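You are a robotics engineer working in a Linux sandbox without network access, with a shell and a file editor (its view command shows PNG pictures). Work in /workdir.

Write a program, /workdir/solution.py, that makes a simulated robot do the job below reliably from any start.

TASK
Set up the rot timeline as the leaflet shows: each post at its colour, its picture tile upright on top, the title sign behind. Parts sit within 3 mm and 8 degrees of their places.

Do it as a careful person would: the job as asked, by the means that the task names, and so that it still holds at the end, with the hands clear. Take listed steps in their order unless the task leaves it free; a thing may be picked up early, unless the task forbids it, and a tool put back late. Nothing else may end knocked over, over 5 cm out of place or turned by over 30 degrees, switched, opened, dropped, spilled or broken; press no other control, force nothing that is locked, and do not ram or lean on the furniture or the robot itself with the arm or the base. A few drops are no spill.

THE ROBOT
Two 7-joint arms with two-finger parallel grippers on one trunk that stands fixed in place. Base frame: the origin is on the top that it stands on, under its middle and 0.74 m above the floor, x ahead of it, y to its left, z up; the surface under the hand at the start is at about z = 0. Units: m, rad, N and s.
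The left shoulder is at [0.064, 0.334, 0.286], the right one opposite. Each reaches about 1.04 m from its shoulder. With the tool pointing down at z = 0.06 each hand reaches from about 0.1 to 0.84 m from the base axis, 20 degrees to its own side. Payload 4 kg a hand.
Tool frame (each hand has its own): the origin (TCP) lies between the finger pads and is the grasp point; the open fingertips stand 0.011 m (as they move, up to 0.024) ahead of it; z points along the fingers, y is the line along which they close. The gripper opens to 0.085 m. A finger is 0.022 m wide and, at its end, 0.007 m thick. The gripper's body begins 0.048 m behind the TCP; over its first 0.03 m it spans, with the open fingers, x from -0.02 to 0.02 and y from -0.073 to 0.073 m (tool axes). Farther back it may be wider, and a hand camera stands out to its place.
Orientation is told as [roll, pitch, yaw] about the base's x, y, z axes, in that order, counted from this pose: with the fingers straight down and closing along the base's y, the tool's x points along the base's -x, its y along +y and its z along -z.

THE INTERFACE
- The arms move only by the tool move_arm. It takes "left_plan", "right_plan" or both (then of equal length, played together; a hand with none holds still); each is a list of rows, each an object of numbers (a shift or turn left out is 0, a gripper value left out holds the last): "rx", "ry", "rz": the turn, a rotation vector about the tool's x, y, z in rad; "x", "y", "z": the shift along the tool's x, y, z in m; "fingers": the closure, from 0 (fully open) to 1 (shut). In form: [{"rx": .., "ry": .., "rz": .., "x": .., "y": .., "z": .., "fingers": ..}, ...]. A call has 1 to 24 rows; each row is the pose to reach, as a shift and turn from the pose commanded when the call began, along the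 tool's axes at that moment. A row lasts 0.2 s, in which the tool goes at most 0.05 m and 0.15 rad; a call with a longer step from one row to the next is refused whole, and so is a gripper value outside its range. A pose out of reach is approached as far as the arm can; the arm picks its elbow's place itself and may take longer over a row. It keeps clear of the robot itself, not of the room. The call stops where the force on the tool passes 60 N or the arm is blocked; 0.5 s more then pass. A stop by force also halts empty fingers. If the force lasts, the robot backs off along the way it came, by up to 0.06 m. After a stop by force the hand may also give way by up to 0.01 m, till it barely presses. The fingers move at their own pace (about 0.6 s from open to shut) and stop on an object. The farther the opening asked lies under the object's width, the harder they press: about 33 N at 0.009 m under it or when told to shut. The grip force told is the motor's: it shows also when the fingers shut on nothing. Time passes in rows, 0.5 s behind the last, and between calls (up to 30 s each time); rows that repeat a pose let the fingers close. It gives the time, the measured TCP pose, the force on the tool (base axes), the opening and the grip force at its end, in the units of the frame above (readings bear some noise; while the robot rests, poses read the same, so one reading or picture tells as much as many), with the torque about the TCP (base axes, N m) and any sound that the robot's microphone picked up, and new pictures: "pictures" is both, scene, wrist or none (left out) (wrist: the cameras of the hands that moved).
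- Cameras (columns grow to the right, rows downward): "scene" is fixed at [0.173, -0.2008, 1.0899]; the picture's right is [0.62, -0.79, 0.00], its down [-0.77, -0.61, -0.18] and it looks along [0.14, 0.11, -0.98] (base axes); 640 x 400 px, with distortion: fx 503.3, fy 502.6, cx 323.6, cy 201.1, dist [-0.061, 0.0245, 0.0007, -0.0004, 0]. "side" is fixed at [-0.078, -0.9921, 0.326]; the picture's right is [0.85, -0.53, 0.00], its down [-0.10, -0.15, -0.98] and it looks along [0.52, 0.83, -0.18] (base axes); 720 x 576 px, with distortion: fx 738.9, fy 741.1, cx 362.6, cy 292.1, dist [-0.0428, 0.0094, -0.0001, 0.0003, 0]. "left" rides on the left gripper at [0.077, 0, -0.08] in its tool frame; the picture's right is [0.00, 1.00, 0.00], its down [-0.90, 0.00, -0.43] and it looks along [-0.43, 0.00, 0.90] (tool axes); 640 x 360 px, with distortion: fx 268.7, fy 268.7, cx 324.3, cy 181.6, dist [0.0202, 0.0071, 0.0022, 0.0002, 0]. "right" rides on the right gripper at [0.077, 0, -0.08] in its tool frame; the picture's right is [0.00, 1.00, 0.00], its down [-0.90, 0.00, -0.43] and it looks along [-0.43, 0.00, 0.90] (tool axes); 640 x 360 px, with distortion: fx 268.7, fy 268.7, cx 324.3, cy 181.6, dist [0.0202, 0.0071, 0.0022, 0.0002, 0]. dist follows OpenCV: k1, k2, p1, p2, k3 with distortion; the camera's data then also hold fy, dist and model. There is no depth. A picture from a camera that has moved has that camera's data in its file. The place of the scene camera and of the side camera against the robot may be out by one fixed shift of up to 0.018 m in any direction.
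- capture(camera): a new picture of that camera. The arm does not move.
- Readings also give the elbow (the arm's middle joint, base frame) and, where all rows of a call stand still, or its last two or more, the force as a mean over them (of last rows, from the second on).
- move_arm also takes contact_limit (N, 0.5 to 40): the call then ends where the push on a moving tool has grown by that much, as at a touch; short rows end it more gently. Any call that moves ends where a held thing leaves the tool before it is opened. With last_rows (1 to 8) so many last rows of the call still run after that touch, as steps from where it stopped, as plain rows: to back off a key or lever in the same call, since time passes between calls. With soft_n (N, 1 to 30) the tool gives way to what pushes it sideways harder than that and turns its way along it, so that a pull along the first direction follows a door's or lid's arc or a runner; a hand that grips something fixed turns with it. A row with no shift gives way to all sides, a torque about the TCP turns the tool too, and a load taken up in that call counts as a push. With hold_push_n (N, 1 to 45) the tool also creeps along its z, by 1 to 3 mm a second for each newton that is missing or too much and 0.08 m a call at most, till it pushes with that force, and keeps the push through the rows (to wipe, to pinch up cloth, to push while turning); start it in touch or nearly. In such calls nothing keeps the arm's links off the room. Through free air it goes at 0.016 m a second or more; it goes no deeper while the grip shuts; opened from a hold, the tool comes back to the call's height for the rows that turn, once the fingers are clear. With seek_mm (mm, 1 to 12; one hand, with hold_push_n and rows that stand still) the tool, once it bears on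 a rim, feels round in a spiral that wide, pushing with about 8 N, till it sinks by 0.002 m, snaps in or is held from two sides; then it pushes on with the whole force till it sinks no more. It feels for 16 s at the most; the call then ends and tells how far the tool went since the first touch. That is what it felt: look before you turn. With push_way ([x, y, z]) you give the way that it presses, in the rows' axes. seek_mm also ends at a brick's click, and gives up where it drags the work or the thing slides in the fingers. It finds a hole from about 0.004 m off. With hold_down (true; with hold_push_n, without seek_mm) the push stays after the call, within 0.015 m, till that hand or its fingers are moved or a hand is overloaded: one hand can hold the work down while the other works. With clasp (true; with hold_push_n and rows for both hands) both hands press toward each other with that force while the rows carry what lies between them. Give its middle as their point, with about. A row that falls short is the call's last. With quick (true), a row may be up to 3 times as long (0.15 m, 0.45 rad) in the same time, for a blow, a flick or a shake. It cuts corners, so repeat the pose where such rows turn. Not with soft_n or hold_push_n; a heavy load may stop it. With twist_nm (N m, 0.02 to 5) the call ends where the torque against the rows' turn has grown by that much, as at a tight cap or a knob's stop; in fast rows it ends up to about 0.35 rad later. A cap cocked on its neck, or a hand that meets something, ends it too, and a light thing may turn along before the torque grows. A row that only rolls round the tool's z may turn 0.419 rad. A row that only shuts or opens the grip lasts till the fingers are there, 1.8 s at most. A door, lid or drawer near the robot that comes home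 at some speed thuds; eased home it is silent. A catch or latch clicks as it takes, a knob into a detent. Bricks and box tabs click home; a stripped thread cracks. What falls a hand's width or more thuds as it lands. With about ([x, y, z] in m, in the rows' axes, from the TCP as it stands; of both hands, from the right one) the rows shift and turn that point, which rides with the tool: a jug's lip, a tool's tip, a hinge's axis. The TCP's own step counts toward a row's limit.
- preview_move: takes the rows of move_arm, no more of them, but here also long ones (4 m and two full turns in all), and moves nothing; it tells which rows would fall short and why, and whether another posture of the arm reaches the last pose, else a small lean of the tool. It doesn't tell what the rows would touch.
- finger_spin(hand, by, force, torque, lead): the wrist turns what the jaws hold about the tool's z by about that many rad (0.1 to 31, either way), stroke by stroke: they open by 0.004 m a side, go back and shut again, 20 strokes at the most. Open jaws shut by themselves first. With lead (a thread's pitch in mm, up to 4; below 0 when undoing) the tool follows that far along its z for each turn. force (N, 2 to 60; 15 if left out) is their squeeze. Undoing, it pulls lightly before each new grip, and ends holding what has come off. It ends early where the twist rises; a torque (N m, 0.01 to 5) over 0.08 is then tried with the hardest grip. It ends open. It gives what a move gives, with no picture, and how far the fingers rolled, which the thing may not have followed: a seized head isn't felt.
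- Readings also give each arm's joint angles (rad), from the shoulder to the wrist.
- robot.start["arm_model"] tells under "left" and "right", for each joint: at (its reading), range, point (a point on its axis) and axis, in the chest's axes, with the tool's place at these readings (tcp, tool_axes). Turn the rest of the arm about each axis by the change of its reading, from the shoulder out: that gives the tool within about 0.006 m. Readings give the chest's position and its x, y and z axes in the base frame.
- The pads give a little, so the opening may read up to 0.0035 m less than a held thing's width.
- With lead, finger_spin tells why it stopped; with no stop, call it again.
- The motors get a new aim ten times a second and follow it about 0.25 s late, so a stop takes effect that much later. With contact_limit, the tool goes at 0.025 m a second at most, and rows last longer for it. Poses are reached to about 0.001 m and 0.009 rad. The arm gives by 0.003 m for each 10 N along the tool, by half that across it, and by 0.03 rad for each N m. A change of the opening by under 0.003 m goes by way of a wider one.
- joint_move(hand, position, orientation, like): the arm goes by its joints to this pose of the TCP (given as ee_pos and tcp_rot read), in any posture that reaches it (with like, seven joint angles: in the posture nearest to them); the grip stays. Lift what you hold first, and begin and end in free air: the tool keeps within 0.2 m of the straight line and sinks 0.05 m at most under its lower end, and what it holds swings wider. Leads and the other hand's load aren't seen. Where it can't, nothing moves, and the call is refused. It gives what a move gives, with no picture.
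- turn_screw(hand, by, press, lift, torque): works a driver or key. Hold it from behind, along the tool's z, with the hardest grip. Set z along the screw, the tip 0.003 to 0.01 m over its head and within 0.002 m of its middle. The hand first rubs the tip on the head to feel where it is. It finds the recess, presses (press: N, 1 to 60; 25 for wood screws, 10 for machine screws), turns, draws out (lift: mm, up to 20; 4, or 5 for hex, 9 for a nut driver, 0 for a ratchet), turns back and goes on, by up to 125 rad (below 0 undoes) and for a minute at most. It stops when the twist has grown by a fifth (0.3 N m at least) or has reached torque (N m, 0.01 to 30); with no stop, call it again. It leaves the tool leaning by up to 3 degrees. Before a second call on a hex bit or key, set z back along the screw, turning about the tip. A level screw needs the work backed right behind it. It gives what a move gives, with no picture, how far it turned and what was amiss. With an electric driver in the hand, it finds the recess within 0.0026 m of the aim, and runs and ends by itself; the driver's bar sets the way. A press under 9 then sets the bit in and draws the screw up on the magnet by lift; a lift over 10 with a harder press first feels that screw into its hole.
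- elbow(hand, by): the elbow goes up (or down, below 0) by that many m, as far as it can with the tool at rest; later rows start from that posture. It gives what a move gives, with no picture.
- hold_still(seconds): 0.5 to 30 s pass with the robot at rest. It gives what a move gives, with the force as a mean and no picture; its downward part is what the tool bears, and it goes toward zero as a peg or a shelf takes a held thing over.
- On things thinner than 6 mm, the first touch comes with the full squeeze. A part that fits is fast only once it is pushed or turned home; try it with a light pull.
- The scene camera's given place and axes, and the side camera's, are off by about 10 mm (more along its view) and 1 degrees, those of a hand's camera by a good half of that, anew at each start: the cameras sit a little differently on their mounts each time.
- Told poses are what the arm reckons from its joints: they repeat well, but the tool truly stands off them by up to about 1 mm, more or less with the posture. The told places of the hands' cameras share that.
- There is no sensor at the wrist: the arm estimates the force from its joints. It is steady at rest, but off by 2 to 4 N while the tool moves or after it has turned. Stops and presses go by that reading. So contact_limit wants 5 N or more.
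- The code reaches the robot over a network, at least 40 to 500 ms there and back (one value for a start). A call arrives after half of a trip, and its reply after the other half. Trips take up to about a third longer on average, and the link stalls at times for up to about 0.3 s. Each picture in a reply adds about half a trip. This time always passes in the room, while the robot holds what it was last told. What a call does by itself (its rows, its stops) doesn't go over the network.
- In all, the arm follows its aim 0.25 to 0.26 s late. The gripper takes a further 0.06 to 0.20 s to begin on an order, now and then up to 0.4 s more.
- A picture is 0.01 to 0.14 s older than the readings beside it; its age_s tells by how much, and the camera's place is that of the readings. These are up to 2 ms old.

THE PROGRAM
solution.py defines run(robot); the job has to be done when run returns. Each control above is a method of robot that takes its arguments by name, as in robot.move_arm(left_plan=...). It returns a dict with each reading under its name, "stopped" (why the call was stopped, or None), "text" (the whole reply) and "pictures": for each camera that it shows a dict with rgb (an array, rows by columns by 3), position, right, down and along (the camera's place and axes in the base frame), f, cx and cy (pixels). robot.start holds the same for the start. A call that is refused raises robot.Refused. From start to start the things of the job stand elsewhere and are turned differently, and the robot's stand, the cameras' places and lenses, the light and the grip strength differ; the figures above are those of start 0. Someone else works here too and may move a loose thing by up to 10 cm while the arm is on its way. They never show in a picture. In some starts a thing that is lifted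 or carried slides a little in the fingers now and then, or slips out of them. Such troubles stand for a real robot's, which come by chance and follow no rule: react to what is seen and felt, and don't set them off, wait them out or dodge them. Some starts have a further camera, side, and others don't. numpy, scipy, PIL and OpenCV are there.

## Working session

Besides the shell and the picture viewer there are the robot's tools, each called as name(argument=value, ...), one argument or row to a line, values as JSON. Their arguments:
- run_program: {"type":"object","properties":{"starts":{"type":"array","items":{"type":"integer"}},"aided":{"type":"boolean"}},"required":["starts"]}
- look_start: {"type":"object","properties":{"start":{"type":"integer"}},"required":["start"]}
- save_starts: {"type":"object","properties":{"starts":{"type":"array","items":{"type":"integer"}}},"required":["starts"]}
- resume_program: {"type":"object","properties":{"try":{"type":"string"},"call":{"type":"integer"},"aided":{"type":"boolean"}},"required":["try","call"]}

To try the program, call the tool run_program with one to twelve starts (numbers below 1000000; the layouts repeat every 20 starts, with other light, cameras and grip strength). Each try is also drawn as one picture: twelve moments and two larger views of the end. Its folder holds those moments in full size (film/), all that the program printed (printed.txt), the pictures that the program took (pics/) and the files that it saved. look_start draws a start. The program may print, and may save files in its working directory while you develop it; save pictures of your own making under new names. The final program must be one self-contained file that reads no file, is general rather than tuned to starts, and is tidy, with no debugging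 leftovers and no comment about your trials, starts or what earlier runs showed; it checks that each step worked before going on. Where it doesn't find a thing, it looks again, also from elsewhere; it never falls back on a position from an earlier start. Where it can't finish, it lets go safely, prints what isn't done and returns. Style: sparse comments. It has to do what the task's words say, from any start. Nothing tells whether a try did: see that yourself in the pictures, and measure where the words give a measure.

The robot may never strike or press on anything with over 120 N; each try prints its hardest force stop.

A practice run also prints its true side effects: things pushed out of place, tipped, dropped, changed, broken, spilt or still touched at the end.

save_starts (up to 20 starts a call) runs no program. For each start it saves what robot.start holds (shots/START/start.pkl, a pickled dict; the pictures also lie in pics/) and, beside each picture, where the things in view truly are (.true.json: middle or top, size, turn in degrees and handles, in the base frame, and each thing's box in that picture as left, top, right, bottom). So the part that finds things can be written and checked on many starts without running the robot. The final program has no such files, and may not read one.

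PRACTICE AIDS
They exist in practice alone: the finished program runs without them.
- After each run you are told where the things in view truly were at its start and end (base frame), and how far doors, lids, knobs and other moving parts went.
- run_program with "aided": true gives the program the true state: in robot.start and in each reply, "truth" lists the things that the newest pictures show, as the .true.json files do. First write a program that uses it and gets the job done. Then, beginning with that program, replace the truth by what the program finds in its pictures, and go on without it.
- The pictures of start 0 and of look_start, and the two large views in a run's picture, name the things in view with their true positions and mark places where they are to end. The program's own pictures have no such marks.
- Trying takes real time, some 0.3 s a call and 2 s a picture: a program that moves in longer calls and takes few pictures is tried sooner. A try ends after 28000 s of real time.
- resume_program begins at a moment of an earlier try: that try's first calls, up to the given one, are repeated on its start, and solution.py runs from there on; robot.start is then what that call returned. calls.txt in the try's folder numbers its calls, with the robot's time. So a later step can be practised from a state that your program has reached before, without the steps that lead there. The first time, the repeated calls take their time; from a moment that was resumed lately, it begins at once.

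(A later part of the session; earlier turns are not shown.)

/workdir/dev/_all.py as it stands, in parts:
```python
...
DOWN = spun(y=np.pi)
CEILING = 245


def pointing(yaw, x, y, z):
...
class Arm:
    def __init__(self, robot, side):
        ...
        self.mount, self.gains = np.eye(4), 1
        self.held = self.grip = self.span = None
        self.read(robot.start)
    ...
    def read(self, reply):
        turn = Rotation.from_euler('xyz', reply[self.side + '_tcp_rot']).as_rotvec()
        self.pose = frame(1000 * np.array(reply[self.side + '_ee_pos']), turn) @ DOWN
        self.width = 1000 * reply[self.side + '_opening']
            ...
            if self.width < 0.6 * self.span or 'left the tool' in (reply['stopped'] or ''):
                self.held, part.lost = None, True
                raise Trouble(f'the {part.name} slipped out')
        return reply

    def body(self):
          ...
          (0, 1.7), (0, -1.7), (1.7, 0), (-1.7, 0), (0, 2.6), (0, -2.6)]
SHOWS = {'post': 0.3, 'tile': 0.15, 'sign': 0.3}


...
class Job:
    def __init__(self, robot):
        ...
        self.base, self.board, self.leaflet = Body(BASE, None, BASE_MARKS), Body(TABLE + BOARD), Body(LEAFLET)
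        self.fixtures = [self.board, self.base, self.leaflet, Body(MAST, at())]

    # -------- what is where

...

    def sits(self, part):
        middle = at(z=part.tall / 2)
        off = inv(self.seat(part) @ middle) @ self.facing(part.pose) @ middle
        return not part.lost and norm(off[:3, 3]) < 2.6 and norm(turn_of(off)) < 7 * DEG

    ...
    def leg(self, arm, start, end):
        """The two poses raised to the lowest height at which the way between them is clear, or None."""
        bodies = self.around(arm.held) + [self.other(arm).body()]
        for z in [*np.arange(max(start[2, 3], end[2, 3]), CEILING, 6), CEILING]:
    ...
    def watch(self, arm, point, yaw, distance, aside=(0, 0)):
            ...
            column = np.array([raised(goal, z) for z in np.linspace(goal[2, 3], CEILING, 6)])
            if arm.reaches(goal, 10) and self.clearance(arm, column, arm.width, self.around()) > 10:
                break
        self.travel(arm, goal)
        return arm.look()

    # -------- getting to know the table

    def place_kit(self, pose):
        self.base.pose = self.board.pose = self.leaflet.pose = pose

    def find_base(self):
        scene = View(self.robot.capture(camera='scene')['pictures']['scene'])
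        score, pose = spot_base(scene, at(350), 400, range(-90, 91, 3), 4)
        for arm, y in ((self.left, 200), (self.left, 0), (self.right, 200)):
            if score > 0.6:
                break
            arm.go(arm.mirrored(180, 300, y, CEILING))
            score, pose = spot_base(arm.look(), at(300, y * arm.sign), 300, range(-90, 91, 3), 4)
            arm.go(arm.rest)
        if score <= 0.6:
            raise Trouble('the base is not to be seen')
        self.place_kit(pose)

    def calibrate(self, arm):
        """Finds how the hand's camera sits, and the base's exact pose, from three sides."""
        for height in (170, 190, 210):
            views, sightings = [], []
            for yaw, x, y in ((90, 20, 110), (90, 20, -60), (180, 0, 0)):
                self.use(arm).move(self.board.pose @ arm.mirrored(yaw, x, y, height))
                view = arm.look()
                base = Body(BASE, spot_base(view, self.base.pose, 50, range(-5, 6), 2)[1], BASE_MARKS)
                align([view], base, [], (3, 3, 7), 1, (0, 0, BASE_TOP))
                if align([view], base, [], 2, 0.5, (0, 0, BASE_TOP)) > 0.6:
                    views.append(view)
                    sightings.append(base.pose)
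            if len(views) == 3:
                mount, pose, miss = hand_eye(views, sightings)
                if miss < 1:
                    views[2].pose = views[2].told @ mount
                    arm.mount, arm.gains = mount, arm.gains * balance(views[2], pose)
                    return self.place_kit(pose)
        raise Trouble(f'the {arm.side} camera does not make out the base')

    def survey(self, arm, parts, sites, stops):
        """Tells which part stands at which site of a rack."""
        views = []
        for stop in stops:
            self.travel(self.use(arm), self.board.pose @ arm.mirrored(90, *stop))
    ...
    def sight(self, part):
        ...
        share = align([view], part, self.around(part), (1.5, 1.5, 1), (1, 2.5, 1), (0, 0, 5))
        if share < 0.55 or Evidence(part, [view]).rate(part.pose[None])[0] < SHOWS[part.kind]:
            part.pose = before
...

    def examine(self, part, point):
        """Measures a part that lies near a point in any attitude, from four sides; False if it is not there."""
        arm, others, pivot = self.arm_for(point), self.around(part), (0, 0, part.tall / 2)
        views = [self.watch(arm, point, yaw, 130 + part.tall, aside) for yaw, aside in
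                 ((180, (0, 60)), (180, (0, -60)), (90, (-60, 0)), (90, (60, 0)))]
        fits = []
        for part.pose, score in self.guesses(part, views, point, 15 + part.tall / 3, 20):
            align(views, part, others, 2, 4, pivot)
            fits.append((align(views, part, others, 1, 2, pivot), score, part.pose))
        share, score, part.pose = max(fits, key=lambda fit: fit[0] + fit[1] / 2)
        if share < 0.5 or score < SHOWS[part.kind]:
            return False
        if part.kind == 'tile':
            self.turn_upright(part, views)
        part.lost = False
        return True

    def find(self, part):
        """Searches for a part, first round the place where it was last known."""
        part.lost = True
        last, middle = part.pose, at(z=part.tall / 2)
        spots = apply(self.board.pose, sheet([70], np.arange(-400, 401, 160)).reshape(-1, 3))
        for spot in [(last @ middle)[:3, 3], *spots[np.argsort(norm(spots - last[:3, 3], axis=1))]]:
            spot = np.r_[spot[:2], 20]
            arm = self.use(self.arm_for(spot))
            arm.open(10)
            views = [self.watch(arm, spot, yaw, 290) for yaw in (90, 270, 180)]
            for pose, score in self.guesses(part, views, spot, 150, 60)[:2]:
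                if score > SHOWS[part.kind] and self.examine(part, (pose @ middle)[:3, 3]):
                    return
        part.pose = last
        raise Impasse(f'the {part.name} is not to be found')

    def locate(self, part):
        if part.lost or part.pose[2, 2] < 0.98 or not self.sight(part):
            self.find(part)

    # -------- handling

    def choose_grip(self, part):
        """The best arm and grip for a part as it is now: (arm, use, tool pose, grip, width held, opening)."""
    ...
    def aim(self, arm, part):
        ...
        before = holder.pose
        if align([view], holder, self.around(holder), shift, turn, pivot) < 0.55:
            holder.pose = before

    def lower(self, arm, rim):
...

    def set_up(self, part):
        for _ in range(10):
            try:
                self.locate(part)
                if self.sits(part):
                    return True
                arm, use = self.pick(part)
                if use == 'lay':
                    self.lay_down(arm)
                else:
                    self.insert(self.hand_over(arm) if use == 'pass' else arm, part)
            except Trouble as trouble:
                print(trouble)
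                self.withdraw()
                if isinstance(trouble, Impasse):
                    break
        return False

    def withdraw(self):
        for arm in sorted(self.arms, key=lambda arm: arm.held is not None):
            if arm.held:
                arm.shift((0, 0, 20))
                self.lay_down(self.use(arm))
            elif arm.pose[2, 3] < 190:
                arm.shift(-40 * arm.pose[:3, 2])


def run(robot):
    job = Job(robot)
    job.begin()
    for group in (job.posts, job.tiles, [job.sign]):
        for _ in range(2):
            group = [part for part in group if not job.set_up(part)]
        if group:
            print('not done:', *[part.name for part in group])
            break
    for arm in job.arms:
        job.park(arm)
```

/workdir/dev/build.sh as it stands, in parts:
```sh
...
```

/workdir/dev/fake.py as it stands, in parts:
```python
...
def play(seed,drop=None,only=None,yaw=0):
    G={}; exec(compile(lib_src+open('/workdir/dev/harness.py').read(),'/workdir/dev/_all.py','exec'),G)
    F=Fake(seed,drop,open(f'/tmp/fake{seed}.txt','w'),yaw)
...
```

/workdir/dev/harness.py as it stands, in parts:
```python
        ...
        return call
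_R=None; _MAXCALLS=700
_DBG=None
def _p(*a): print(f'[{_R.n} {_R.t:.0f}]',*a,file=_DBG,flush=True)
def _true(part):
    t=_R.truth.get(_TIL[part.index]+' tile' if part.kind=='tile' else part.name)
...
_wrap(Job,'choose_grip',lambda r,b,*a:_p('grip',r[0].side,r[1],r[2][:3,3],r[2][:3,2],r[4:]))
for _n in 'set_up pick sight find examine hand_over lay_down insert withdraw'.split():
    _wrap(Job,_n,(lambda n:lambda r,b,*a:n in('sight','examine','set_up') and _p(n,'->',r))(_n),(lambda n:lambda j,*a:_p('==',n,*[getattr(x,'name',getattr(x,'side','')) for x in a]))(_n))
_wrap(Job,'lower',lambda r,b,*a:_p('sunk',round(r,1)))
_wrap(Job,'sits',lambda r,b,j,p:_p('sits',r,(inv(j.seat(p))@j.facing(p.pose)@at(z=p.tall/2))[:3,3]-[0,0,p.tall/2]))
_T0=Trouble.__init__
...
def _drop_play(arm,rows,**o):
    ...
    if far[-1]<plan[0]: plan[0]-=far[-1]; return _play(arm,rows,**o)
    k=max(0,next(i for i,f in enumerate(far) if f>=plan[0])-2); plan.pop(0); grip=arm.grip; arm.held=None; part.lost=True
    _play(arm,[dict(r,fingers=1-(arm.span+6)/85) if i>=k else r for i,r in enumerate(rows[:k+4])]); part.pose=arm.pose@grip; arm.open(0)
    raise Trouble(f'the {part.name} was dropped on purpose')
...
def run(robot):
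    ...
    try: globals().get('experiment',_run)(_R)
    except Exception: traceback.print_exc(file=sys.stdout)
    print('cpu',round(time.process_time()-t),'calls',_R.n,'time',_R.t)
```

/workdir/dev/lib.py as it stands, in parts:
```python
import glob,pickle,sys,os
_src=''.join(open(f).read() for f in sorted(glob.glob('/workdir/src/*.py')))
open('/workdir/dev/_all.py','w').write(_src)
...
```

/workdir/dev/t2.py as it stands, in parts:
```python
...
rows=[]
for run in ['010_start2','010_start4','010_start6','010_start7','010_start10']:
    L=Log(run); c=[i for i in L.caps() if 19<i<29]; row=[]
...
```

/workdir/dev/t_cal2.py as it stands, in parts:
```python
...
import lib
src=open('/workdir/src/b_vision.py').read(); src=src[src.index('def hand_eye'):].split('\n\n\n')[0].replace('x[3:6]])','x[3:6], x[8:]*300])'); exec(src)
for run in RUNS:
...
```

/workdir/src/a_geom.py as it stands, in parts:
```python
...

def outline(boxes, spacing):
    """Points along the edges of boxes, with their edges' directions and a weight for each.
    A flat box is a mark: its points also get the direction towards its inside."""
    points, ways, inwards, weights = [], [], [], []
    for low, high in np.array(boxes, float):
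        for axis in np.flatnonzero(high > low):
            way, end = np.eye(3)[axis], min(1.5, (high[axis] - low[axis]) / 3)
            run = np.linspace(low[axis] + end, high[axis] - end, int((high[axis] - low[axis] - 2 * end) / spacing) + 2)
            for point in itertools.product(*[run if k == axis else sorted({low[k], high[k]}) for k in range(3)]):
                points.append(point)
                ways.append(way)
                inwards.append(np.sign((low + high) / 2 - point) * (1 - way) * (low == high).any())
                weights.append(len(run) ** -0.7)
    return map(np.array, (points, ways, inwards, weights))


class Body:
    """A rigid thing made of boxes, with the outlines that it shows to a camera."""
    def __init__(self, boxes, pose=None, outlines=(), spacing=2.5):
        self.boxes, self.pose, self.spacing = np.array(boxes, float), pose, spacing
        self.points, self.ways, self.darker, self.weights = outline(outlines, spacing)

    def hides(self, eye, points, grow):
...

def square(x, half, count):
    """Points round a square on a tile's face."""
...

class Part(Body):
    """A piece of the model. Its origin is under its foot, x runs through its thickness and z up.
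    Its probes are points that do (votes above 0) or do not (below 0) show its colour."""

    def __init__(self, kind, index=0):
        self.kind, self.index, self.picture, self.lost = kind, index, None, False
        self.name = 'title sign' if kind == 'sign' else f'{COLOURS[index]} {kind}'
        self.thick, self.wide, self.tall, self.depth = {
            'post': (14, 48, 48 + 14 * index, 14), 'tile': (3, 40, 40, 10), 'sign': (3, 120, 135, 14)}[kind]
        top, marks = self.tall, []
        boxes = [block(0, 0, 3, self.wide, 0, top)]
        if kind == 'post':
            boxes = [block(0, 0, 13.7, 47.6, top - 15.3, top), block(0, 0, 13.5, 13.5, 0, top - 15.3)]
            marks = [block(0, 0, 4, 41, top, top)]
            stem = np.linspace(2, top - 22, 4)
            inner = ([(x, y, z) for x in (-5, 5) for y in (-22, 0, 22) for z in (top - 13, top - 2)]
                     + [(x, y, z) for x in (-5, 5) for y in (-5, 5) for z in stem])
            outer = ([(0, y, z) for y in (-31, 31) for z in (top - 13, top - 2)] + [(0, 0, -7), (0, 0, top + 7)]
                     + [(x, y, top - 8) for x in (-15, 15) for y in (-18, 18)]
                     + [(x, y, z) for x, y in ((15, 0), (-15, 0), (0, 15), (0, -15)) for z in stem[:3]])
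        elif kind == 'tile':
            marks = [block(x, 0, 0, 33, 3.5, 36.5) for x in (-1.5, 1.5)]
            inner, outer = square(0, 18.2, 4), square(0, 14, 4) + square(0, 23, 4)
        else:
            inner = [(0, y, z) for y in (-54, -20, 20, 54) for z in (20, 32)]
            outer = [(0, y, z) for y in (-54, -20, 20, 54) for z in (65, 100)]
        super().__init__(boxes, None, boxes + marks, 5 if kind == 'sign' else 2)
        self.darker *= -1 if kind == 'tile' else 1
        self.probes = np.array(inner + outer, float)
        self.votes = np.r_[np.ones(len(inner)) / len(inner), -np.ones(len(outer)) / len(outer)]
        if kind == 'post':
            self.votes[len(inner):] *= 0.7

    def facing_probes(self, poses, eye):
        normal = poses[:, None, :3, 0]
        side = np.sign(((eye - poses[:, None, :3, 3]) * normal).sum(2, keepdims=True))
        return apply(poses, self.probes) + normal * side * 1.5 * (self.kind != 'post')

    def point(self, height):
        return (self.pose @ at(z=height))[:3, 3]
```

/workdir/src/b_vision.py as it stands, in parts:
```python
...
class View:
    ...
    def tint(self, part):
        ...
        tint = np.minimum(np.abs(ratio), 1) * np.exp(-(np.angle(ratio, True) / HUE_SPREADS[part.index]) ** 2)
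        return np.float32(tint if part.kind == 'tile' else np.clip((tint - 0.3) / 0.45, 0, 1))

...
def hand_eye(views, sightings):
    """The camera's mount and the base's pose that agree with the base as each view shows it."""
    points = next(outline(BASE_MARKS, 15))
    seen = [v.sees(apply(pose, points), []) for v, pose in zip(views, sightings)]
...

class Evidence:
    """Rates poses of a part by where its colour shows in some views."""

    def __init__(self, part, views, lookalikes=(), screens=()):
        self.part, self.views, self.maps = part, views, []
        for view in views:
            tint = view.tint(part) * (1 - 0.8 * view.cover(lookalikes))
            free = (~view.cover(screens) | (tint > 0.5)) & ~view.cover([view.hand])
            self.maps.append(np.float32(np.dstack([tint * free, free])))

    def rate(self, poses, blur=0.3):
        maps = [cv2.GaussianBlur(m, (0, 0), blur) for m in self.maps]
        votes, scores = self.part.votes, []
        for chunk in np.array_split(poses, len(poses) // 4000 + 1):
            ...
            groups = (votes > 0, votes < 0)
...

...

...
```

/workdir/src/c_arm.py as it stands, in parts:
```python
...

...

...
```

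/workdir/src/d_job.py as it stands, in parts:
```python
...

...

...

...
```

```bash
cd /workdir/dev && cat > t3.py <<'E'
from logs import *
ims=[]
for run in ['010_start0','010_start2','010_start6','010_start7','010_start10']:
    L=Log(run)
    for m in re.finditer(r'\[(\d+) \d+\] TROUBLE the (\w+) (\w+) (was dropped|slipped)',L.txt):
        i=int(m[1]); c=[j for j in L.caps() if j>i]; p=Part(m[3],COLOURS.index(m[2]))
        j=next(j for j in c if tname(p) in L.truth(j)); t=L.truth(j)[tname(p)]; v=L.view(j)
        r=L.L[i][2]; side=min(('left','right'),key=lambda s:abs(r[s+'_ee_pos'][1]))
        print(run,m[2],m[3],m[4],'hand',np.round(np.array(r[side+'_ee_pos'])*1000),'rest',np.round(np.array(t['centre'])*1000),t['yaw'],t['tilt'])
        u=v.project(np.array([t['centre']])*1000)[0]
        ims.append(cv2.resize(cv2.getRectSubPix(np.clip(v.image,0,255).astype(np.uint8),(160,160),tuple(map(float,u))),None,fx=1.6,fy=1.6,interpolation=cv2.INTER_CUBIC))
save(ims,5)
E
python3 t3.py
```

```text
010_start0 purple post was dropped hand [387.  41. 143.] rest [384. 113.  31.] -87.0 88
010_start2 red post was dropped hand [387. 194. 129.] rest [382. 264.  31.] -87.0 88
010_start6 purple post was dropped hand [388.  74. 140.] rest [383. 145.  31.] -89.0 88
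010_start6 orange tile was dropped hand [ 390. -125.  108.] rest [ 383. -241.   42.] -90.0 0
010_start7 purple post was dropped hand [391.  25. 143.] rest [384. 104.  31.] -90.0 88
010_start7 red tile was dropped hand [ 397. -161.   79.] rest [ 394. -282.   24.] -90.0 90
010_start10 red post slipped hand [392.  99. 128.] rest [382. 207.  31.] -84.0 88
010_start10 purple post was dropped hand [384. 260. 143.] rest [376. 394.  74.] -90.0 0
010_start10 orange tile was dropped hand [ 386. -178.   85.] rest [ 376. -306.   42.] -90.0 0
```

View /workdir/pics/a.png

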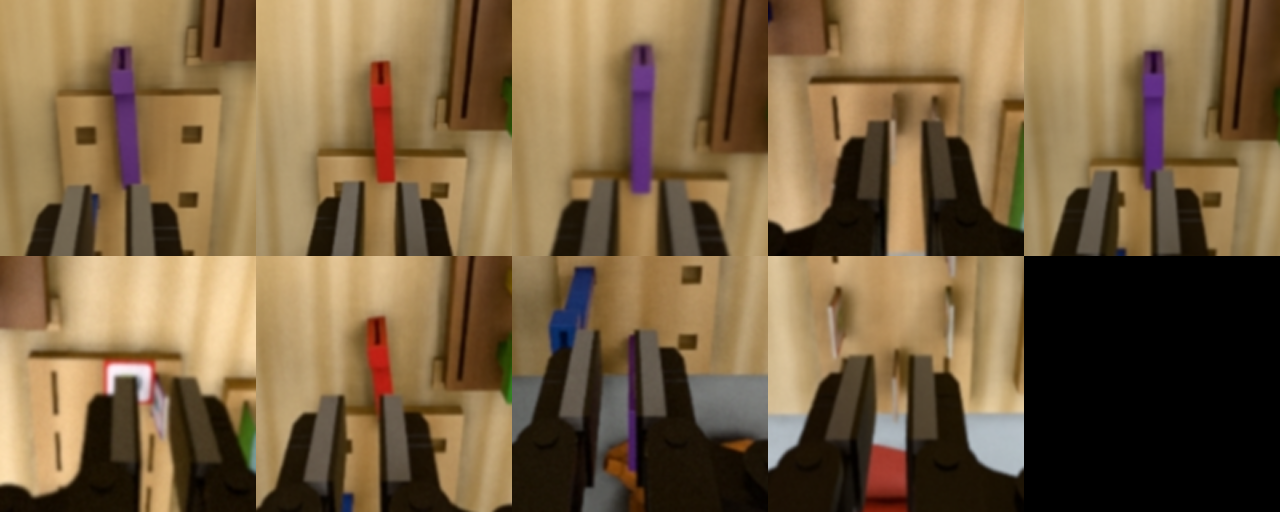

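```bash
cd /workdir/dev && cat > t4.py <<'E'
from logs import *
out=[]
for run in ['010_start2','010_start4','010_start6','010_start7','010_start10','009_start1','009_start3','009_start8','009_start11']:
    L=Log(run)
    for i in L.caps()[7:60]:
        try: v=L.view(i)
        except Exception: continue
        for k in range(6):
            t=L.truth(i).get(TIL[k]+' tile')
            if not t or t['tilt']>6: continue
            p=Part('tile',k); p.pose=at(*(np.array(t['centre'])*1000))@spun(z=(t['yaw']+90)*DEG)@at(z=-20)
            e=apply(inv(p.pose),v.pose[None,:3,3])[0]-[0,0,20]
            if abs(e[0])/norm(e)<0.3 or norm(e)>260: continue
            s=np.sign(e[0])
            if not v.sees(apply(p.pose,np.array([(s*1.6,-20,20),(s*1.6,20,20.)])),[]).all(): continue
            if sum(o[0]==run and o[1]==k for o in out)>3: continue
            q=align([v],p,[Body(TABLE+BOARD,L.base[v.side])],(1.5,1.5,1),(1,2.5,1),(0,0,5))
            if q<0.7: continue
            P=np.array([[(1.5*s,y*r,z) for y in(-1,1) for z in (16,22,28)] for r in (18.2,14.5)])
            a,b=v.sample(v.project(apply(p.pose,P)))
            out.append((run,k,np.median(a,0),np.median(b,0)))
pickle.dump(out,open('/tmp/cols.pkl','wb'))
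for k in range(6):
    A=np.array([1-(a+5)/(b+5) for r,j,a,b in out if j==k]); U=A/norm(A,axis=1)[:,None]; m=U.mean(0); m/=norm(m)
    e=1-PAINTS[k]/240; e/=norm(e)
    print(COLOURS[k],len(A),'dir',m,'paint',e,'spread',np.percentile(np.degrees(np.arccos(np.clip(U@m,-1,1))),[50,90,100]).round(),'size',np.percentile(norm(A,axis=1),[0,10,50,100]))
    A=np.array([np.log((b+5)/(a+5)) for r,j,a,b in out if j==k]); U=A/norm(A,axis=1)[:,None]; m=U.mean(0); m/=norm(m)
    e=np.log(245/(PAINTS[k]+5)); e/=norm(e)
    print('    log  dir',m,'paint',e,'spread',np.percentile(np.degrees(np.arccos(np.clip(U@m,-1,1))),[50,90,100]).round(),'size',np.percentile(norm(A,axis=1),[0,10,50,100]))
E
time python3 t4.py
```

```text
green 13 dir [0.55 0.26 0.79] paint [0.64 0.35 0.68] spread [3. 4. 5.] size [0.89 0.95 1.05 1.17]
    log  dir [0.43 0.16 0.89] paint [0.64 0.24 0.73] spread [3. 6. 8.] size [1.4  1.62 2.1  2.54]
yellow 12 dir [-0.07  0.03  1.  ] paint [0.07 0.25 0.97] spread [ 5.  9. 13.] size [0.49 0.66 0.84 0.91]
    log  dir [-0.03  0.02  1.  ] paint [0.03 0.12 0.99] spread [2. 6. 6.] size [0.67 1.07 1.72 2.33]
orange 11 dir [-0.04  0.38  0.92] paint [0.04 0.49 0.87] spread [3. 6. 7.] size [0.49 0.64 0.8  0.97]
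    log  dir [-0.02  0.26  0.97] paint [0.02 0.33 0.94] spread [4. 5. 6.] size [0.63 0.93 1.35 2.33]
red 8 dir [0.08 0.59 0.81] paint [0.13 0.69 0.71] spread [3. 6. 9.] size [0.47 0.59 0.96 1.09]
    log  dir [0.05 0.5  0.87] paint [0.08 0.67 0.73] spread [2. 6. 9.] size [0.58 0.78 1.73 2.3 ]
purple 4 dir [0.48 0.72 0.5 ] paint [0.56 0.76 0.33] spread [2. 3. 3.] size [0.71 0.74 0.79 0.82]
    log  dir [0.44 0.77 0.46] paint [0.5  0.83 0.25] spread [3. 4. 4.] size [0.94 0.98 1.09 1.16]
blue 5 dir [0.7  0.66 0.27] paint [0.79 0.59 0.16] spread [ 6. 11. 12.] size [0.53 0.63 1.01 1.05]
    log  dir [0.73 0.65 0.21] paint [0.86 0.5  0.1 ] spread [ 9. 12. 14.] size [0.64 0.8  1.69 1.95]
real	0m16.927s
user	0m23.345s
sys	0m0.494s
```

```bash
cd /workdir && cp -r src /tmp/src_010 && python3 - <<'E'
import re
def sub(f,a,b,n=1):
    s=open(f).read(); assert s.count(a)>=1,(f,a); open(f,'w').write(s.replace(a,b,n))
def between(f,a,b,new):
    s=open(f).read(); i=s.index(a); j=s.index(b,i) if b else len(s); open(f,'w').write(s[:i]+new+s[j:])
A,B,C,D=['src/'+n for n in('a_geom.py','b_vision.py','c_arm.py','d_job.py')]
between(A,'def outline(','class Body','''def outline(boxes, spacing):
    """Points along the edges of boxes. For each also: its edge's direction, the way into its box,
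    whether that box is flat (a mark on a surface), and a weight."""
    found = []
    for low, high in np.array(boxes, float):
        for axis in np.flatnonzero(high > low):
            way, end = np.eye(3)[axis], min(0.75 * spacing, (high[axis] - low[axis]) / 3)
            count = int((high[axis] - low[axis] - 2 * end) / spacing) + 2
            run = np.linspace(low[axis] + end, high[axis] - end, count)
            for point in itertools.product(*[run if k == axis else sorted({low[k], high[k]}) for k in range(3)]):
                inward = np.sign((low + high) / 2 - point) * (1 - way)
                found.append((*point, *way, *inward, (low == high).any(), count ** -0.7))
    found = np.reshape(found, (-1, 11))
    return found[:, :3], found[:, 3:6], found[:, 6:9], found[:, 9:10], found[:, 10]


''')
sub(A,'''        self.points, self.ways, self.darker, self.weights = outline(outlines, spacing)
''','''        self.points, self.ways, inwards, marked, self.weights = outline(outlines, spacing)
        self.darker = inwards * marked
''')
sub(A,"BROWN = ","""# The share of red, green and blue light that a tile's border takes away, against the white panel inside it.
INKS = np.array([(59, 30, 75), (-2, 10, 99), (-2, 41, 91), (10, 63, 77), (50, 73, 46), (73, 64, 24)]) / 100
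BROWN = """)
between(A,'def square(',None,'''class Part(Body):
    """A piece of the model. Its origin is under its foot, x runs through its thickness and z up."""

    def __init__(self, kind, index=0):
        self.kind, self.index, self.picture, self.lost = kind, index, None, False
        self.name = 'title sign' if kind == 'sign' else f'{COLOURS[index]} {kind}'
        self.thick, self.wide, self.tall, self.depth = {
            'post': (14, 48, 48 + 14 * index, 14), 'tile': (3, 40, 40, 10), 'sign': (3, 120, 135, 14)}[kind]
        top, marks = self.tall, []
        boxes = [block(0, 0, 3, self.wide, 0, top)]
        if kind == 'post':
            boxes = [block(0, 0, 13.7, 47.6, top - 15.3, top), block(0, 0, 13.5, 13.5, 0, top - 15.3)]
            marks = [block(0, 0, 4, 41, top, top)]
        if kind == 'tile':
            marks = [block(x, 0, 0, 33, 3.5, 36.5) for x in (-1.5, 1.5)]
        super().__init__(boxes, None, boxes + marks, 5 if kind == 'sign' else 2)
        self.darker *= -1 if kind == 'tile' else 1
        self.rim = outline(boxes, 14) if kind == 'post' else outline([block(0, 0, 0, 33, 3.5, 36.5)], 7)

    def probes(self, poses, eye):
        """For each pose, pairs of points on and beside the part's colour, and how plainly the eye sees each pair."""
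        sight = apply(inv(poses), eye[None]) - [0, 0, self.tall / 2]
        sight /= norm(sight, axis=2, keepdims=True)
        points, ways, inwards = self.rim[:3]
        if self.kind == 'post':
            across = np.cross(ways, sight)
            weights = norm(across, axis=2) + 1e-6
            across *= (3 * np.sign((across * inwards).sum(2)) / weights)[..., None]
            weights *= (inwards * sight + ways).prod(2) < 0
            return apply(poses, points + across), apply(poses, points - across), weights
        on, off = points - 1.75 * inwards, points + 2 * inwards
        if self.kind == 'sign':
            on, off = [np.array([(0, y, z) for y in range(-50, 51, 20)]) for z in (22, 55)]
        face = 1.5 * np.sign(sight) * [1, 0, 0]
        weights = norm(np.cross(off - on, sight), axis=2) / norm(off - on, axis=1)
        return apply(poses, on + face), apply(poses, off + face), weights * np.minimum(3 * np.abs(sight[..., 0]), 1)

    def point(self, height):
        return (self.pose @ at(z=height))[:3, 3]
''')
sub(B,"return np.float32(tint if part.kind == 'tile' else np.clip((tint - 0.3) / 0.45, 0, 1))","return np.clip((tint - 0.3) / 0.45, 0, 1)")
sub(B,"next(outline(BASE_MARKS, 15))","outline(BASE_MARKS, 8)[0]")
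between(B,'class Evidence','    def climb','''class Evidence:
    """Rates poses of a part, up to 1, by how well its colour ends where it should in some views."""

    def __init__(self, part, views, lookalikes=(), screens=()):
        self.part, self.views, self.maps = part, views, []
        for view in views:
            layers, free = view.image, ~view.cover([view.hand])
            if part.kind == 'post':
                layers = view.tint(part) * (1 - 0.8 * view.cover(lookalikes))
                free &= ~view.cover(screens) | (layers > 0.5)
            self.maps.append(np.float32(np.dstack([layers, free])))

    def contrast(self, on, off):
        if self.part.kind == 'post':
            return (on - off)[..., 0]
        taken = 1 - (on + 5) / (off + 5)
        size = taken @ INKS[self.part.index]
        return np.clip(size / 0.6, 0, 1) * np.exp(30 * (size / (norm(taken, axis=2) + 1e-6) - 1))

    def rate(self, poses, blur=0.3):
        maps, scores = [cv2.GaussianBlur(m, (0, 0), blur) for m in self.maps], []
        for chunk in np.array_split(poses, len(poses) // 2000 + 1):
            total = seen = 0
            for view, layers in zip(self.views, maps):
                *pair, weights = self.part.probes(chunk, view.pose[:3, 3])
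                on, off = (view.sample(view.project(points), layers) for points in pair)
                weights = weights * on[..., -1] * off[..., -1]
                total += (weights * self.contrast(on[..., :-1], off[..., :-1])).mean(1)
                seen += weights.mean(1)
            scores.append(total / np.maximum(seen, 0.2 * len(self.views)))
        return np.concatenate(scores)

''')
sub(B,"scores = self.rate(poses, 0.3 + 0.4 * shift * scale)","scores = self.rate(poses, 0.3 + self.blur * scale)")
sub(B,"        self.part, self.views, self.maps = part, views, []\n","        self.part, self.views, self.maps = part, views, []\n        self.blur = 2.5 if part.kind == 'post' else 1\n")
sub(B,"self.rate(poses, 2))","self.rate(poses, 0.3 + self.blur))")
between(B,"    kind = RNG.random(count)","    places = ",'''    ways = Rotation.from_rotvec(np.pi / 2 * np.array([(0, 1, 0), (0, 1, 0), (1, 0, 0), (0, 0, 0)]))
    leans = RNG.normal(size=(count, 3)) * RNG.choice([0, 0, 0, 0.25, 0.25, 1.5], (count, 1))
    turns = (Rotation.from_rotvec(leans) * ways[RNG.integers(4, size=count)]).as_rotvec()
''')
# arm
between(C,"    def reaches(","    def path(",'''    def bend(self, pose):
        """The angle between forearm and tool with the elbow up."""
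        wrist = self.wrist(pose)
        out = wrist / norm(wrist)
        up = np.cross(np.cross(out, [0, 0, 1]), out)
        angle = np.arccos(np.clip((wrist @ wrist + 314 ** 2 - 421 ** 2) / (628 * norm(wrist)), -1, 1))
        return np.arccos((np.cos(angle) * out - np.sin(angle) * up / norm(up)) @ pose[:3, 2])

    def reaches(self, pose, spare=0):
        wrist = self.wrist(pose)
        return (245 + spare < norm(wrist) < 700 and wrist[0] > 70 + 3 * spare and self.bend(pose) < 2
                and abs(self.attitude(pose)[2]) < (150 - spare) * DEG)

    def lifted(self, pose, z):
        """The pose raised to a height, or as far towards it as the wrist bends."""
        steps = (raised(pose, height) for height in np.arange(z, pose[2, 3], -6))
        return next((step for step in steps if self.bend(step) < 2), pose)

''')
sub(C,'''            if stopped and touch:
''','''            if stopped and 'left the tool' in stopped:
                continue
            if stopped and touch:
''')
sub(D,"ends = raised(start, z), raised(end, z)","ends = arm.lifted(start, z), arm.lifted(end, z)")
E
cd dev && cat > t5.py <<'E'
from logs import *
class R: pass
L=Log('010_start6'); r=R(); r.start=L.L[0][2]; e=[]
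for side in('left','right'):
    a=Arm(r,side)
    for n,k,d in L.L[12:]:
        if side+'_ee_pos' in d: e.append((a.bend(tool_of(d,side)),abs(d[side+'_joint angles'][5])))
e=np.array(e); print('bend-q6',np.percentile(e[:,0]-e[:,1],[0,5,50,95,100]),e[e[:,1]>2][:6])
for run in ['010_start0','010_start2','010_start4','010_start6','010_start7','010_start10']:
    L=Log(run)
    for kind,S,caps,want in(('tile',TILE_SITES,[i for i in L.caps() if 19<i<29],[4,0,5,1,3,2]),('post',POST_SITES,[i for i in L.caps() if 37<i<43][-2:],[1,0,2,3,5,4])):
        views=[L.view(i) for i in caps]; sites=np.array([L.base[views[0].side]@at(*s) for s in S])
        poses=np.concatenate(sites[:,None]@frame(RNG.normal(size=(200,3))*[1,1,.5],RNG.normal(size=(200,3))*[0,.03,0]))
        sc=np.array([[Evidence(Part(kind,k),[v]).rate(poses) for v in views] for k in range(6)]).reshape(6,len(views),6,-1).max((1,3))
        own=sc[range(6),want].copy(); ok=list(linear_sum_assignment(-sc)[1])==want; sc[range(6),want]=0
        print(run,kind,ok,'own',own,'rival at that site',sc[:,want].max(0))
E
time python3 t5.py
```

```text
bend-q6 [-0.43 -0.07 -0.01  0.    0.6 ] [[2.04 2.03]
 [2.04 2.03]
 [2.07 2.06]
 [2.06 2.05]
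 [2.06 2.06]
 [2.06 2.05]]
010_start0 tile True own [0.79 0.7  0.55 0.75 0.78 0.34] rival at that site [0.12 0.26 0.3  0.44 0.23 0.35]
010_start0 post True own [0.67 0.6  0.69 0.61 0.5  0.46] rival at that site [0.08 0.02 0.02 0.21 0.03 0.03]
010_start2 tile True own [0.68 0.64 0.43 0.66 0.77 0.32] rival at that site [0.13 0.22 0.19 0.45 0.22 0.33]
010_start2 post True own [0.65 0.75 0.72 0.62 0.57 0.54] rival at that site [0.17 0.   0.06 0.31 0.04 0.14]
010_start4 tile True own [0.83 0.51 0.7  0.75 0.68 0.74] rival at that site [0.11 0.12 0.33 0.42 0.25 0.34]
010_start4 post True own [0.61 0.71 0.7  0.66 0.55 0.5 ] rival at that site [0.15 0.   0.02 0.1  0.03 0.07]
010_start6 tile True own [0.78 0.68 0.64 0.7  0.79 0.36] rival at that site [0.17 0.23 0.3  0.51 0.23 0.39]
010_start6 post True own [0.65 0.7  0.65 0.64 0.56 0.51] rival at that site [0.14 0.   0.02 0.16 0.02 0.08]
010_start7 tile True own [0.71 0.54 0.53 0.65 0.83 0.29] rival at that site [0.13 0.16 0.27 0.54 0.25 0.36]
010_start7 post True own [0.68 0.72 0.72 0.6  0.55 0.52] rival at that site [0.14 0.   0.02 0.31 0.08 0.18]
010_start10 tile True own [0.71 0.48 0.6  0.76 0.73 0.65] rival at that site [0.13 0.17 0.26 0.48 0.19 0.39]
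010_start10 post True own [0.63 0.72 0.66 0.6  0.55 0.51] rival at that site [0.16 0.   0.01 0.25 0.03 0.19]
real	0m5.181s
user	0m5.182s
sys	0m0.134s
```

```bash
cd /workdir && cat > dev/ed.py <<'E'
def sub(f,a,b,n=1):
    s=open(f).read(); assert s.count(a)>=1,(f,a); open(f,'w').write(s.replace(a,b,n))
def between(f,a,b,new):
    s=open(f).read(); i=s.index(a); j=s.index(b,i) if b else len(s); open(f,'w').write(s[:i]+new+s[j:])
A,B,C,D=['/workdir/src/'+n for n in('a_geom.py','b_vision.py','c_arm.py','d_job.py')]
H='/workdir/dev/harness.py'
E
cd dev && python3 - <<'E'
from ed import *
sub(D,"[(120, 290, 130), (120, 350, 130), (45, 350, 130), (45, 290, 130)]","[(125, 300, 130), (125, 400, 130), (40, 400, 130), (40, 300, 130)]")
between(D,"    def guesses(self, part","    # -------- moving clear",'''    def guesses(self, part, views, point, reach, apart):
        """Likely poses of a loose part within reach of a point, with their scores."""
        others = self.known(part)
        label = Body([BASE_MARKS[6 + part.index]], self.base.pose)
        twins = [p for p in others if p.index == part.index or (p is self.sign and part.index == 5)]
        poses = np.concatenate([resting_poses(part, point, reach, self.fixtures[:2], 40000 + 600 * int(reach)),
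                                resting_poses(part, point, reach, self.fixtures[:2] + others, 20000)])
        poses = poses[np.all([norm((poses - p.pose) @ [0, 0, p.tall / 2, 1], axis=1) > 12 for p in others], 0)]
        finds = Evidence(part, views, [label] + twins, others).guesses(poses, apart, 8)
        return [(pose, score) for pose, score in finds if min(part.gap(p, pose)[0] for p in others + self.fixtures) > -6]

''')
E
cat > t6.py <<'E'
from logs import *
import time
class R: pass
def world(L,i,side):
    r=R(); r.start=L.L[0][2]; J=Job(r); J.place_kit(L.base[side]); T={}
    for j in L.caps():
        if j<=i: T.update(L.truth(j))
    for p in J.parts:
        t=T.get(tname(p))
        if t and t['tilt']<10: p.pose=at(*(np.array(t['centre'])*1000))@spun(z=(t['yaw']+90)*DEG)@at(z=-p.tall/2)
    return J,T
def err(p,pose,t): return (pose@at(z=p.tall/2))[:3,3]-np.array(t['centre'])*1000
if __name__=='__main__':
  for run in sys.argv[1:]:
    L=Log(run)
    for m in re.finditer(r'\[(\d+) \d+\] TROUBLE the (\w+) (\w+) (was dropped|slipped)',L.txt):
        i=int(m[1]); c=[j for j in L.caps() if j>i][:7]
        if len(c)<7: continue
        V=[L.view(j) for j in c]; J,T=world(L,c[-1],V[0].side); p=next(q for q in J.parts if q.name==m[2]+' '+m[3]); t=T[tname(p)]; p.lost=True
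        t0=time.time(); g=J.guesses(p,V[:3],np.array(t['centre'])*1000+[10,-30,0],130,40)
        print(run,p.name,'far',[(round(float(s),2),round(norm(err(p,P,t)))) for P,s in g[:4]],round(time.time()-t0))
        g=J.guesses(p,V[3:],np.array(t['centre'])*1000+[3,3,0],15+p.tall/3,20); out=[]
        for p.pose,s in g[:5]:
            align(V[3:],p,J.around(p),2,4,(0,0,p.tall/2)); q=align(V[3:],p,J.around(p),1,2,(0,0,p.tall/2)); out.append((round(float(s),2),round(float(q),2),round(float(norm(err(p,p.pose,t))),1)))
        print('     near',out)
E
time python3 t6.py 010_start0 010_start2 010_start6 010_start7 010_start10
```

```text
010_start0 purple post far [(0.52, 17), (0.48, 12), (0.48, 9), (0.47, 3)] 11
     near [(0.36, 0.91, 1.3), (0.35, 0.91, 1.3), (0.32, 0.41, 12.9)]
010_start2 red post far [(0.73, 4), (0.66, 12), (0.66, 8), (0.63, 12)] 10
     near [(0.67, 0.89, 0.7), (0.66, 0.89, 0.7), (0.51, 0.56, 0.9), (0.51, 0.56, 0.9), (0.51, 0.56, 0.9)]
010_start6 purple post far [(0.62, 19), (0.61, 18), (0.6, 4), (0.48, 20)] 10
     near [(0.55, 0.82, 1.6), (0.55, 0.82, 1.6), (0.5, 0.35, 17.0), (0.45, 0.25, 46.2), (0.43, 0.35, 6.6)]
010_start6 orange tile far [(0.33, 135)] 4
     near [(0.15, 0.67, 30.0), (0.15, 0.45, 26.5), (0.15, 0.53, 31.3), (0.15, 0.58, 28.9), (0.15, 0.83, 30.1)]
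010_start7 purple post far [(0.68, 18), (0.64, 7), (0.64, 2), (0.64, 2)] 10
     near [(0.57, 0.88, 1.1), (0.55, 0.88, 1.1), (0.45, 0.48, 1.4), (0.45, 0.49, 1.3)]
010_start7 red tile far [(0.73, 2), (0.39, 152), (0.39, 144), (0.38, 161)] 4
     near [(0.86, 0.72, 1.3), (0.86, 0.72, 1.3), (0.86, 0.71, 1.4), (0.85, 0.73, 1.2)]
010_start10 red post far [(0.7, 1), (0.63, 38), (0.58, 9), (0.58, 12)] 9
     near [(0.66, 0.86, 1.2), (0.63, 0.35, 17.4), (0.56, 0.32, 9.7), (0.49, 0.49, 1.6), (0.49, 0.48, 1.6)]
010_start10 purple post far [(0.4, 10), (0.38, 27), (0.36, 34), (0.33, 39)] 9
     near [(0.61, 0.9, 1.2), (0.6, 0.74, 13.0), (0.6, 0.74, 13.0), (0.59, 0.73, 13.0), (0.54, 0.73, 13.0)]
010_start10 orange tile far [(0.35, 126), (0.34, 162), (0.33, 177), (0.33, 151)] 4
     near [(0.56, 0.8, 0.4), (0.5, 0.8, 0.4), (0.37, 0.8, 0.4), (0.25, 0.27, 20.0), (0.24, 0.25, 23.6)]
real	2m45.897s
user	3m14.243s
sys	0m2.515s
```

```bash
cd /workdir/dev && python3 - <<'E'
from ed import *
sub(D,"SHOWS = {'post': 0.3, 'tile': 0.15, 'sign': 0.3}\n","SHOWS = 0.27\n")
s=open(D).read().replace('SHOWS[part.kind]','SHOWS'); open(D,'w').write(s)
sub(D,"Body(MAST, at())]\n","Body(MAST, at())]\n        self.spotted, self.unsure, self.upset = None, [], False\n")
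sub(D,"bodies = self.around(arm.held) + [self.other(arm).body()]","bodies = self.around(arm.held) + self.unsure + [self.other(arm).body()]")
sub(D,"self.clearance(arm, column, arm.width, self.around()) > 10","self.clearance(arm, column, arm.width, self.around() + self.unsure) > 10")
sub(D,'''        return arm.look()

    # -------- getting''','''        return arm.look()

    def circle(self, point, distance):
        """Pictures of a point from four sides."""
        arm, out = self.arm_for(point), 0.5 * min(distance, 250)
        arm.open(10)
        return [self.watch(arm, point, yaw, distance, aside) for yaw, aside in
                ((90, (-out, 0)), (90, (out, 0)), (180, (0, out)), (180, (0, -out)))]

    # -------- getting''')
between(D,"    def place_kit(","    def calibrate(",'''    def place_kit(self, pose):
        """Takes the board to be at this pose, with all that stands on it."""
        for part in self.parts:
            if part.pose is not None:
                part.pose = pose @ inv(self.board.pose) @ part.pose
        self.base.pose = self.board.pose = pose

    def scene(self):
        return View(self.robot.capture(camera='scene')['pictures']['scene'])

    def find_base(self):
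        scene = self.scene()
        score, pose = spot_base(scene, at(350), 400, range(-90, 91, 3), 4)
        if score > 0.6:
            self.spotted = spot_base(scene, pose, 10, range(-3, 4), 2)[1]
        for arm, y in ((self.left, 200), (self.left, 0), (self.right, 200)):
            if score > 0.6:
                break
            arm.go(arm.mirrored(180, 300, y, CEILING))
            score, pose = spot_base(arm.look(), at(300, y * arm.sign), 300, range(-90, 91, 3), 4)
            arm.go(arm.rest)
        if score <= 0.6:
            raise Trouble('the base is not to be seen')
        self.place_kit(pose)
        self.leaflet.pose = pose

    def follow_kit(self):
        """Looks whether the board has been moved, and measures it anew if so."""
        if self.spotted is None:
            return
        for arm in self.arms:
            self.park(arm)
        score, pose = spot_base(self.scene(), self.spotted, 120, range(-20, 21), 2)
        move = inv(self.spotted) @ pose
        if score > 0.55 and (norm(move[:3, 3]) > 6 or norm(turn_of(move)) > 2.5 * DEG):
            self.spotted = pose
            self.place_kit(self.base.pose @ move)
            views = [self.watch(self.active, (self.base.pose @ at(0, y))[:3, 3], 90, 320, (-30, 0)) for y in (80, -80)]
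            align(views, self.base, self.known(), (4, 4, 0.1), (0.01, 0.01, 1.5))
            self.place_kit(self.base.pose)

''')
sub(D,'''                    return self.place_kit(pose)
''','''                    self.base.pose = self.board.pose = self.leaflet.pose = pose
                    return
''')
between(D,"    def examine(","    def locate(",'''    def examine(self, part, point):
        """Measures a part that lies near a point in any attitude; False if it is not there."""
        others, pivot = self.around(part), (0, 0, part.tall / 2)
        views, fits = self.circle(point, 120 + part.tall), []
        for part.pose, score in self.guesses(part, views, point, 15 + part.tall / 3, 20):
            if score > 0.7 * SHOWS:
                align(views, part, others, 2, 4, pivot)
                fits.append((align(views, part, others, 1, 2, pivot), score, part.pose))
        if not fits:
            return False
        share, score, part.pose = max(fits, key=lambda fit: fit[0] + fit[1] / 2)
        if share < 0.55 or score < SHOWS:
            return False
        if part.kind == 'tile':
            self.turn_upright(part, views)
        return True

    def search(self, part, last):
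        spots = apply(self.board.pose, sheet([0, 130], np.arange(-375, 376, 150)).reshape(-1, 3))
        for spot in [last, *spots[np.argsort(norm(spots - last, axis=1))]]:
            spot = np.r_[spot[:2], 20]
            for pose, score in self.guesses(part, self.circle(spot, 190 + part.tall), spot, 110, 50)[:2]:
                if score > SHOWS and self.examine(part, (pose @ at(z=part.tall / 2))[:3, 3]):
                    return True

    def find(self, part):
        """Searches for a part, first where it was last known; the hands keep above all that it may take up."""
        part.lost = self.upset = True
        space = [block(70, 0, 420, 920, 0, BASE_TOP + part.tall)]
        if part.kind == 'tile':
            space += [block(0, y, 30, 60, 0, 16 + post.tall + part.tall) for y, post in zip(STATIONS, self.posts)]
        self.unsure = [Body(space, self.board.pose)]
        last = inv(self.board.pose) @ part.pose
        try:
            self.follow_kit()
            self.unsure[0].pose = self.board.pose
            part.lost = not self.search(part, part.point(part.tall / 2))
        finally:
            self.unsure = []
            if part.lost:
                part.pose = self.board.pose @ last
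        if part.lost:
            raise Impasse(f'the {part.name} is not to be found')

''')
sub(D,'''        if align([view], holder, self.around(holder), shift, turn, pivot) < 0.55:
            holder.pose = before
''','''        share = align([view], holder, self.around(holder), shift, turn, pivot)
        if share < 0.55:
            holder.pose = before
        if share < 0.35:
            raise Trouble(f'the seat of the {part.name} is not where it was')
''')
between(D,"    def set_up(",None,'''    def set_up(self, part):
        """Brings a part to its seat and sees that it sits there; False if that does not come off."""
        for _ in range(8):
            try:
                self.withdraw()
                self.locate(part)
                if self.sits(part):
                    return True
                arm, use = self.pick(part)
                if use == 'lay':
                    self.lay_down(arm)
                else:
                    self.insert(self.hand_over(arm) if use == 'pass' else arm, part)
            except (Trouble, self.robot.Refused) as trouble:
                print(trouble)
                self.stuck = self.upset = True
                if isinstance(trouble, Impasse):
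                    break
        return False

    def withdraw(self):
        """After a step that failed, draws the hands back and puts down what they hold."""
        if not self.stuck:
            return
        for arm in sorted(self.arms, key=lambda arm: arm.held is not None):
            if arm.held:
                arm.shift((0, 0, 20))
                self.lay_down(self.use(arm))
            elif arm.pose[2, 3] < 190:
                arm.shift(-40 * arm.pose[:3, 2])
        self.stuck = False

    def build(self):
        """Sets up the parts in the leaflet's order, and goes over them again after any upset."""
        for _ in range(3):
            self.upset = False
            for group in (self.posts, self.tiles, [self.sign]):
                bare = [part for part in group if not (part.kind == 'post' and self.sits(self.tiles[part.index]))]
                if not all([self.set_up(part) for part in bare]):
                    break
            else:
                if not self.upset:
                    return

    def finish(self):
        for _ in range(3):
            try:
                self.withdraw()
                for arm in self.arms:
                    self.park(arm)
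                return
            except (Trouble, self.robot.Refused) as trouble:
                print(trouble)
                self.stuck = True
        for arm in self.arms:
            if arm.held:
                arm.shift((0, 0, -arm.pose[2, 3]), 4, touch=5)
                self.let_go(arm)


def run(robot):
    job = Job(robot)
    try:
        job.begin()
        job.build()
    except (Trouble, robot.Refused) as trouble:
        print(trouble)
    job.finish()
    missing = [part.name for part in job.parts if not job.sits(part)]
    print('not done: ' + ', '.join(missing) if missing else 'the timeline is set up')
''')
sub(D,"self.spotted, self.unsure, self.upset = None, [], False","self.spotted, self.unsure, self.upset, self.stuck = None, [], False, False")
sub(D,'''    def sits(self, part):
        middle''','''    def sits(self, part):
        if part.lost or part.pose is None or (part.kind == 'tile' and not self.sits(self.posts[part.index])):
            return False
        middle''')
sub(D,"return not part.lost and norm(off[:3, 3]) < 2.6","return norm(off[:3, 3]) < 2.6")
sub(D,'''        arm, out = self.arm_for(point), 0.5 * min(distance, 250)
''','''        arm, out = self.use(self.arm_for(point)), 0.5 * min(distance, 250)
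''')
sub(C,'''        turn = Rotation.from_euler('xyz', reply[self.side + '_tcp_rot']).as_rotvec()
''','''        before, turn = self.pose, Rotation.from_euler('xyz', reply[self.side + '_tcp_rot']).as_rotvec()
''')
sub(C,"self.held = self.grip = self.span = None","self.pose = self.held = self.grip = self.span = None")
sub(C,'''                self.held, part.lost = None, True
''','''                self.held, part.lost = None, True
                back = (before - self.pose)[:3, 3]
                part.pose = at(*back * min(1, OVERRUN / (norm(back) + 1))) @ part.pose
''')
sub(C,"CEILING = 245\n","CEILING = 245\nOVERRUN = 90  # how far a hand goes on before it stops for a part that has slipped out\n")
sub(H,"part.pose=arm.pose@grip; arm.open(0)","part.pose=p0@at(*[1000*rows[min(k+2,len(rows)-1)][c] for c in 'xyz'])@grip; arm.open(0)")
sub(H,"grip=arm.grip; arm.held=None;","grip=arm.grip; p0=arm.pose; arm.held=None;")
sub(H,"_wrap(Job,'sits',lambda r,b,j,p:_p(","_wrap(Job,'sits',lambda r,b,j,p:_R.truth and tname_(p) in _R.truth and sys._getframe(2).f_code.co_name=='set_up' and _p(")
sub(H,"def _true(part):","def tname_(part): return _TIL[part.index]+' tile' if part.kind=='tile' else part.name\ndef _true(part):")
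sub(H,"'set_up pick sight find examine hand_over lay_down insert withdraw'","'set_up pick sight find examine hand_over lay_down insert'")
sub(H,"_MAXCALLS=700","_MAXCALLS=1000")
sub(H,"except Exception: traceback.print_exc(file=sys.stdout)","except Exception: print(traceback.format_exc()[-500:])")
E
cat > exp_drop.py <<'E'
def _sign_trials(robot):
    job=Job(robot); job.begin(); s=job.sign; plain=Job.let_go
    def caged(self,arm,spare=12,back=40):
        arm.held=None; arm.open(6.2); robot.hold_still(seconds=1.5); arm.open(arm.span+spare); arm.shift(-back*arm.pose[:3,2])
    def eased(self,arm,spare=12,back=40):
        arm.shift((0,0,2)); caged(self,arm,spare,back)
    def slid(self,arm,spare=12,back=40):
        arm.held=None; arm.open(6.2); robot.hold_still(seconds=1.5); arm.shift((0,0,40),5)
    job.locate(s)
    for f in (plain,caged,eased,slid)*3:
        Job.let_go=f
        try:
            arm,use=job.pick(s); job.insert(arm,s); robot.hold_still(seconds=3); job.locate(s)
            t=robot.truth['title sign']; print(f.__name__,np.array(t['centre'])*1000-job.seat(s)[:3,3],t['tilt'],'seen',(s.point(67.5)-job.seat(s)[:3,3]),job.sits(s))
        except Trouble as e: print(e); job.stuck=True; job.withdraw(); job.locate(s)
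def experiment(robot):
    g=_rng(robot); y=[t for t in robot.start['truth'] if t['name']=='green post'][0]['centre'][1]-0.295
    if y<-0.05: return _sign_trials(robot)
    for i in g.permutation(6)[:2]: _DROPS[COLOURS[i]+' post']=[round(g.uniform(40,450))]
    for i in g.permutation(6)[:3]: _DROPS[COLOURS[i]+' tile']=[round(g.uniform(40,600))]
    print('drops',_DROPS)
    _run(robot)
E
cd .. ; for s in $(seq 0 19); do python3 -c "
import json,glob
t={}
for f in glob.glob('shots/$s/pics/*.true.json'):
    d=json.load(open(f)); d=d if isinstance(d,list) else d.get('things',d)
    for x in d: t[x['name']]=x
print($s,t['green post']['centre'][0]*1000-45,round(t['green post']['centre'][1]*1000-295),end=' | ')"; done; echo; cd dev; time python3 fake.py 1 "{'red post':[150],'blue tile':[200]}" 2>&1 | tail -30
```

```text
0 290.0 -110 | 1 240.0 -10 | 2 290.0 90 | 3 290.0 90 | 4 290.0 -10 | 5 240.0 -60 | 6 290.0 -10 | 7 290.0 -60 | 8 240.0 -60 | 9 240.0 -10 | 10 290.0 40 | 11 240.0 -110 | 12 240.0 -10 | 13 240.0 -10 | 14 290.0 -10 | 15 290.0 -110 | 16 240.0 -10 | 17 290.0 -60 | 18 290.0 -60 | 19 290.0 -60 | 
the red post slipped out
the blue tile slipped out
the timeline is set up
cpu 204 calls 622 time 504
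seed 1 [240. -10.] bad [] hits []
real	2m59.646s
user	3m19.875s
sys	0m4.400s
```

```bash
cd /workdir && dev/build.sh dev dev/exp_drop.py
```

```text
1274 solution.py
```

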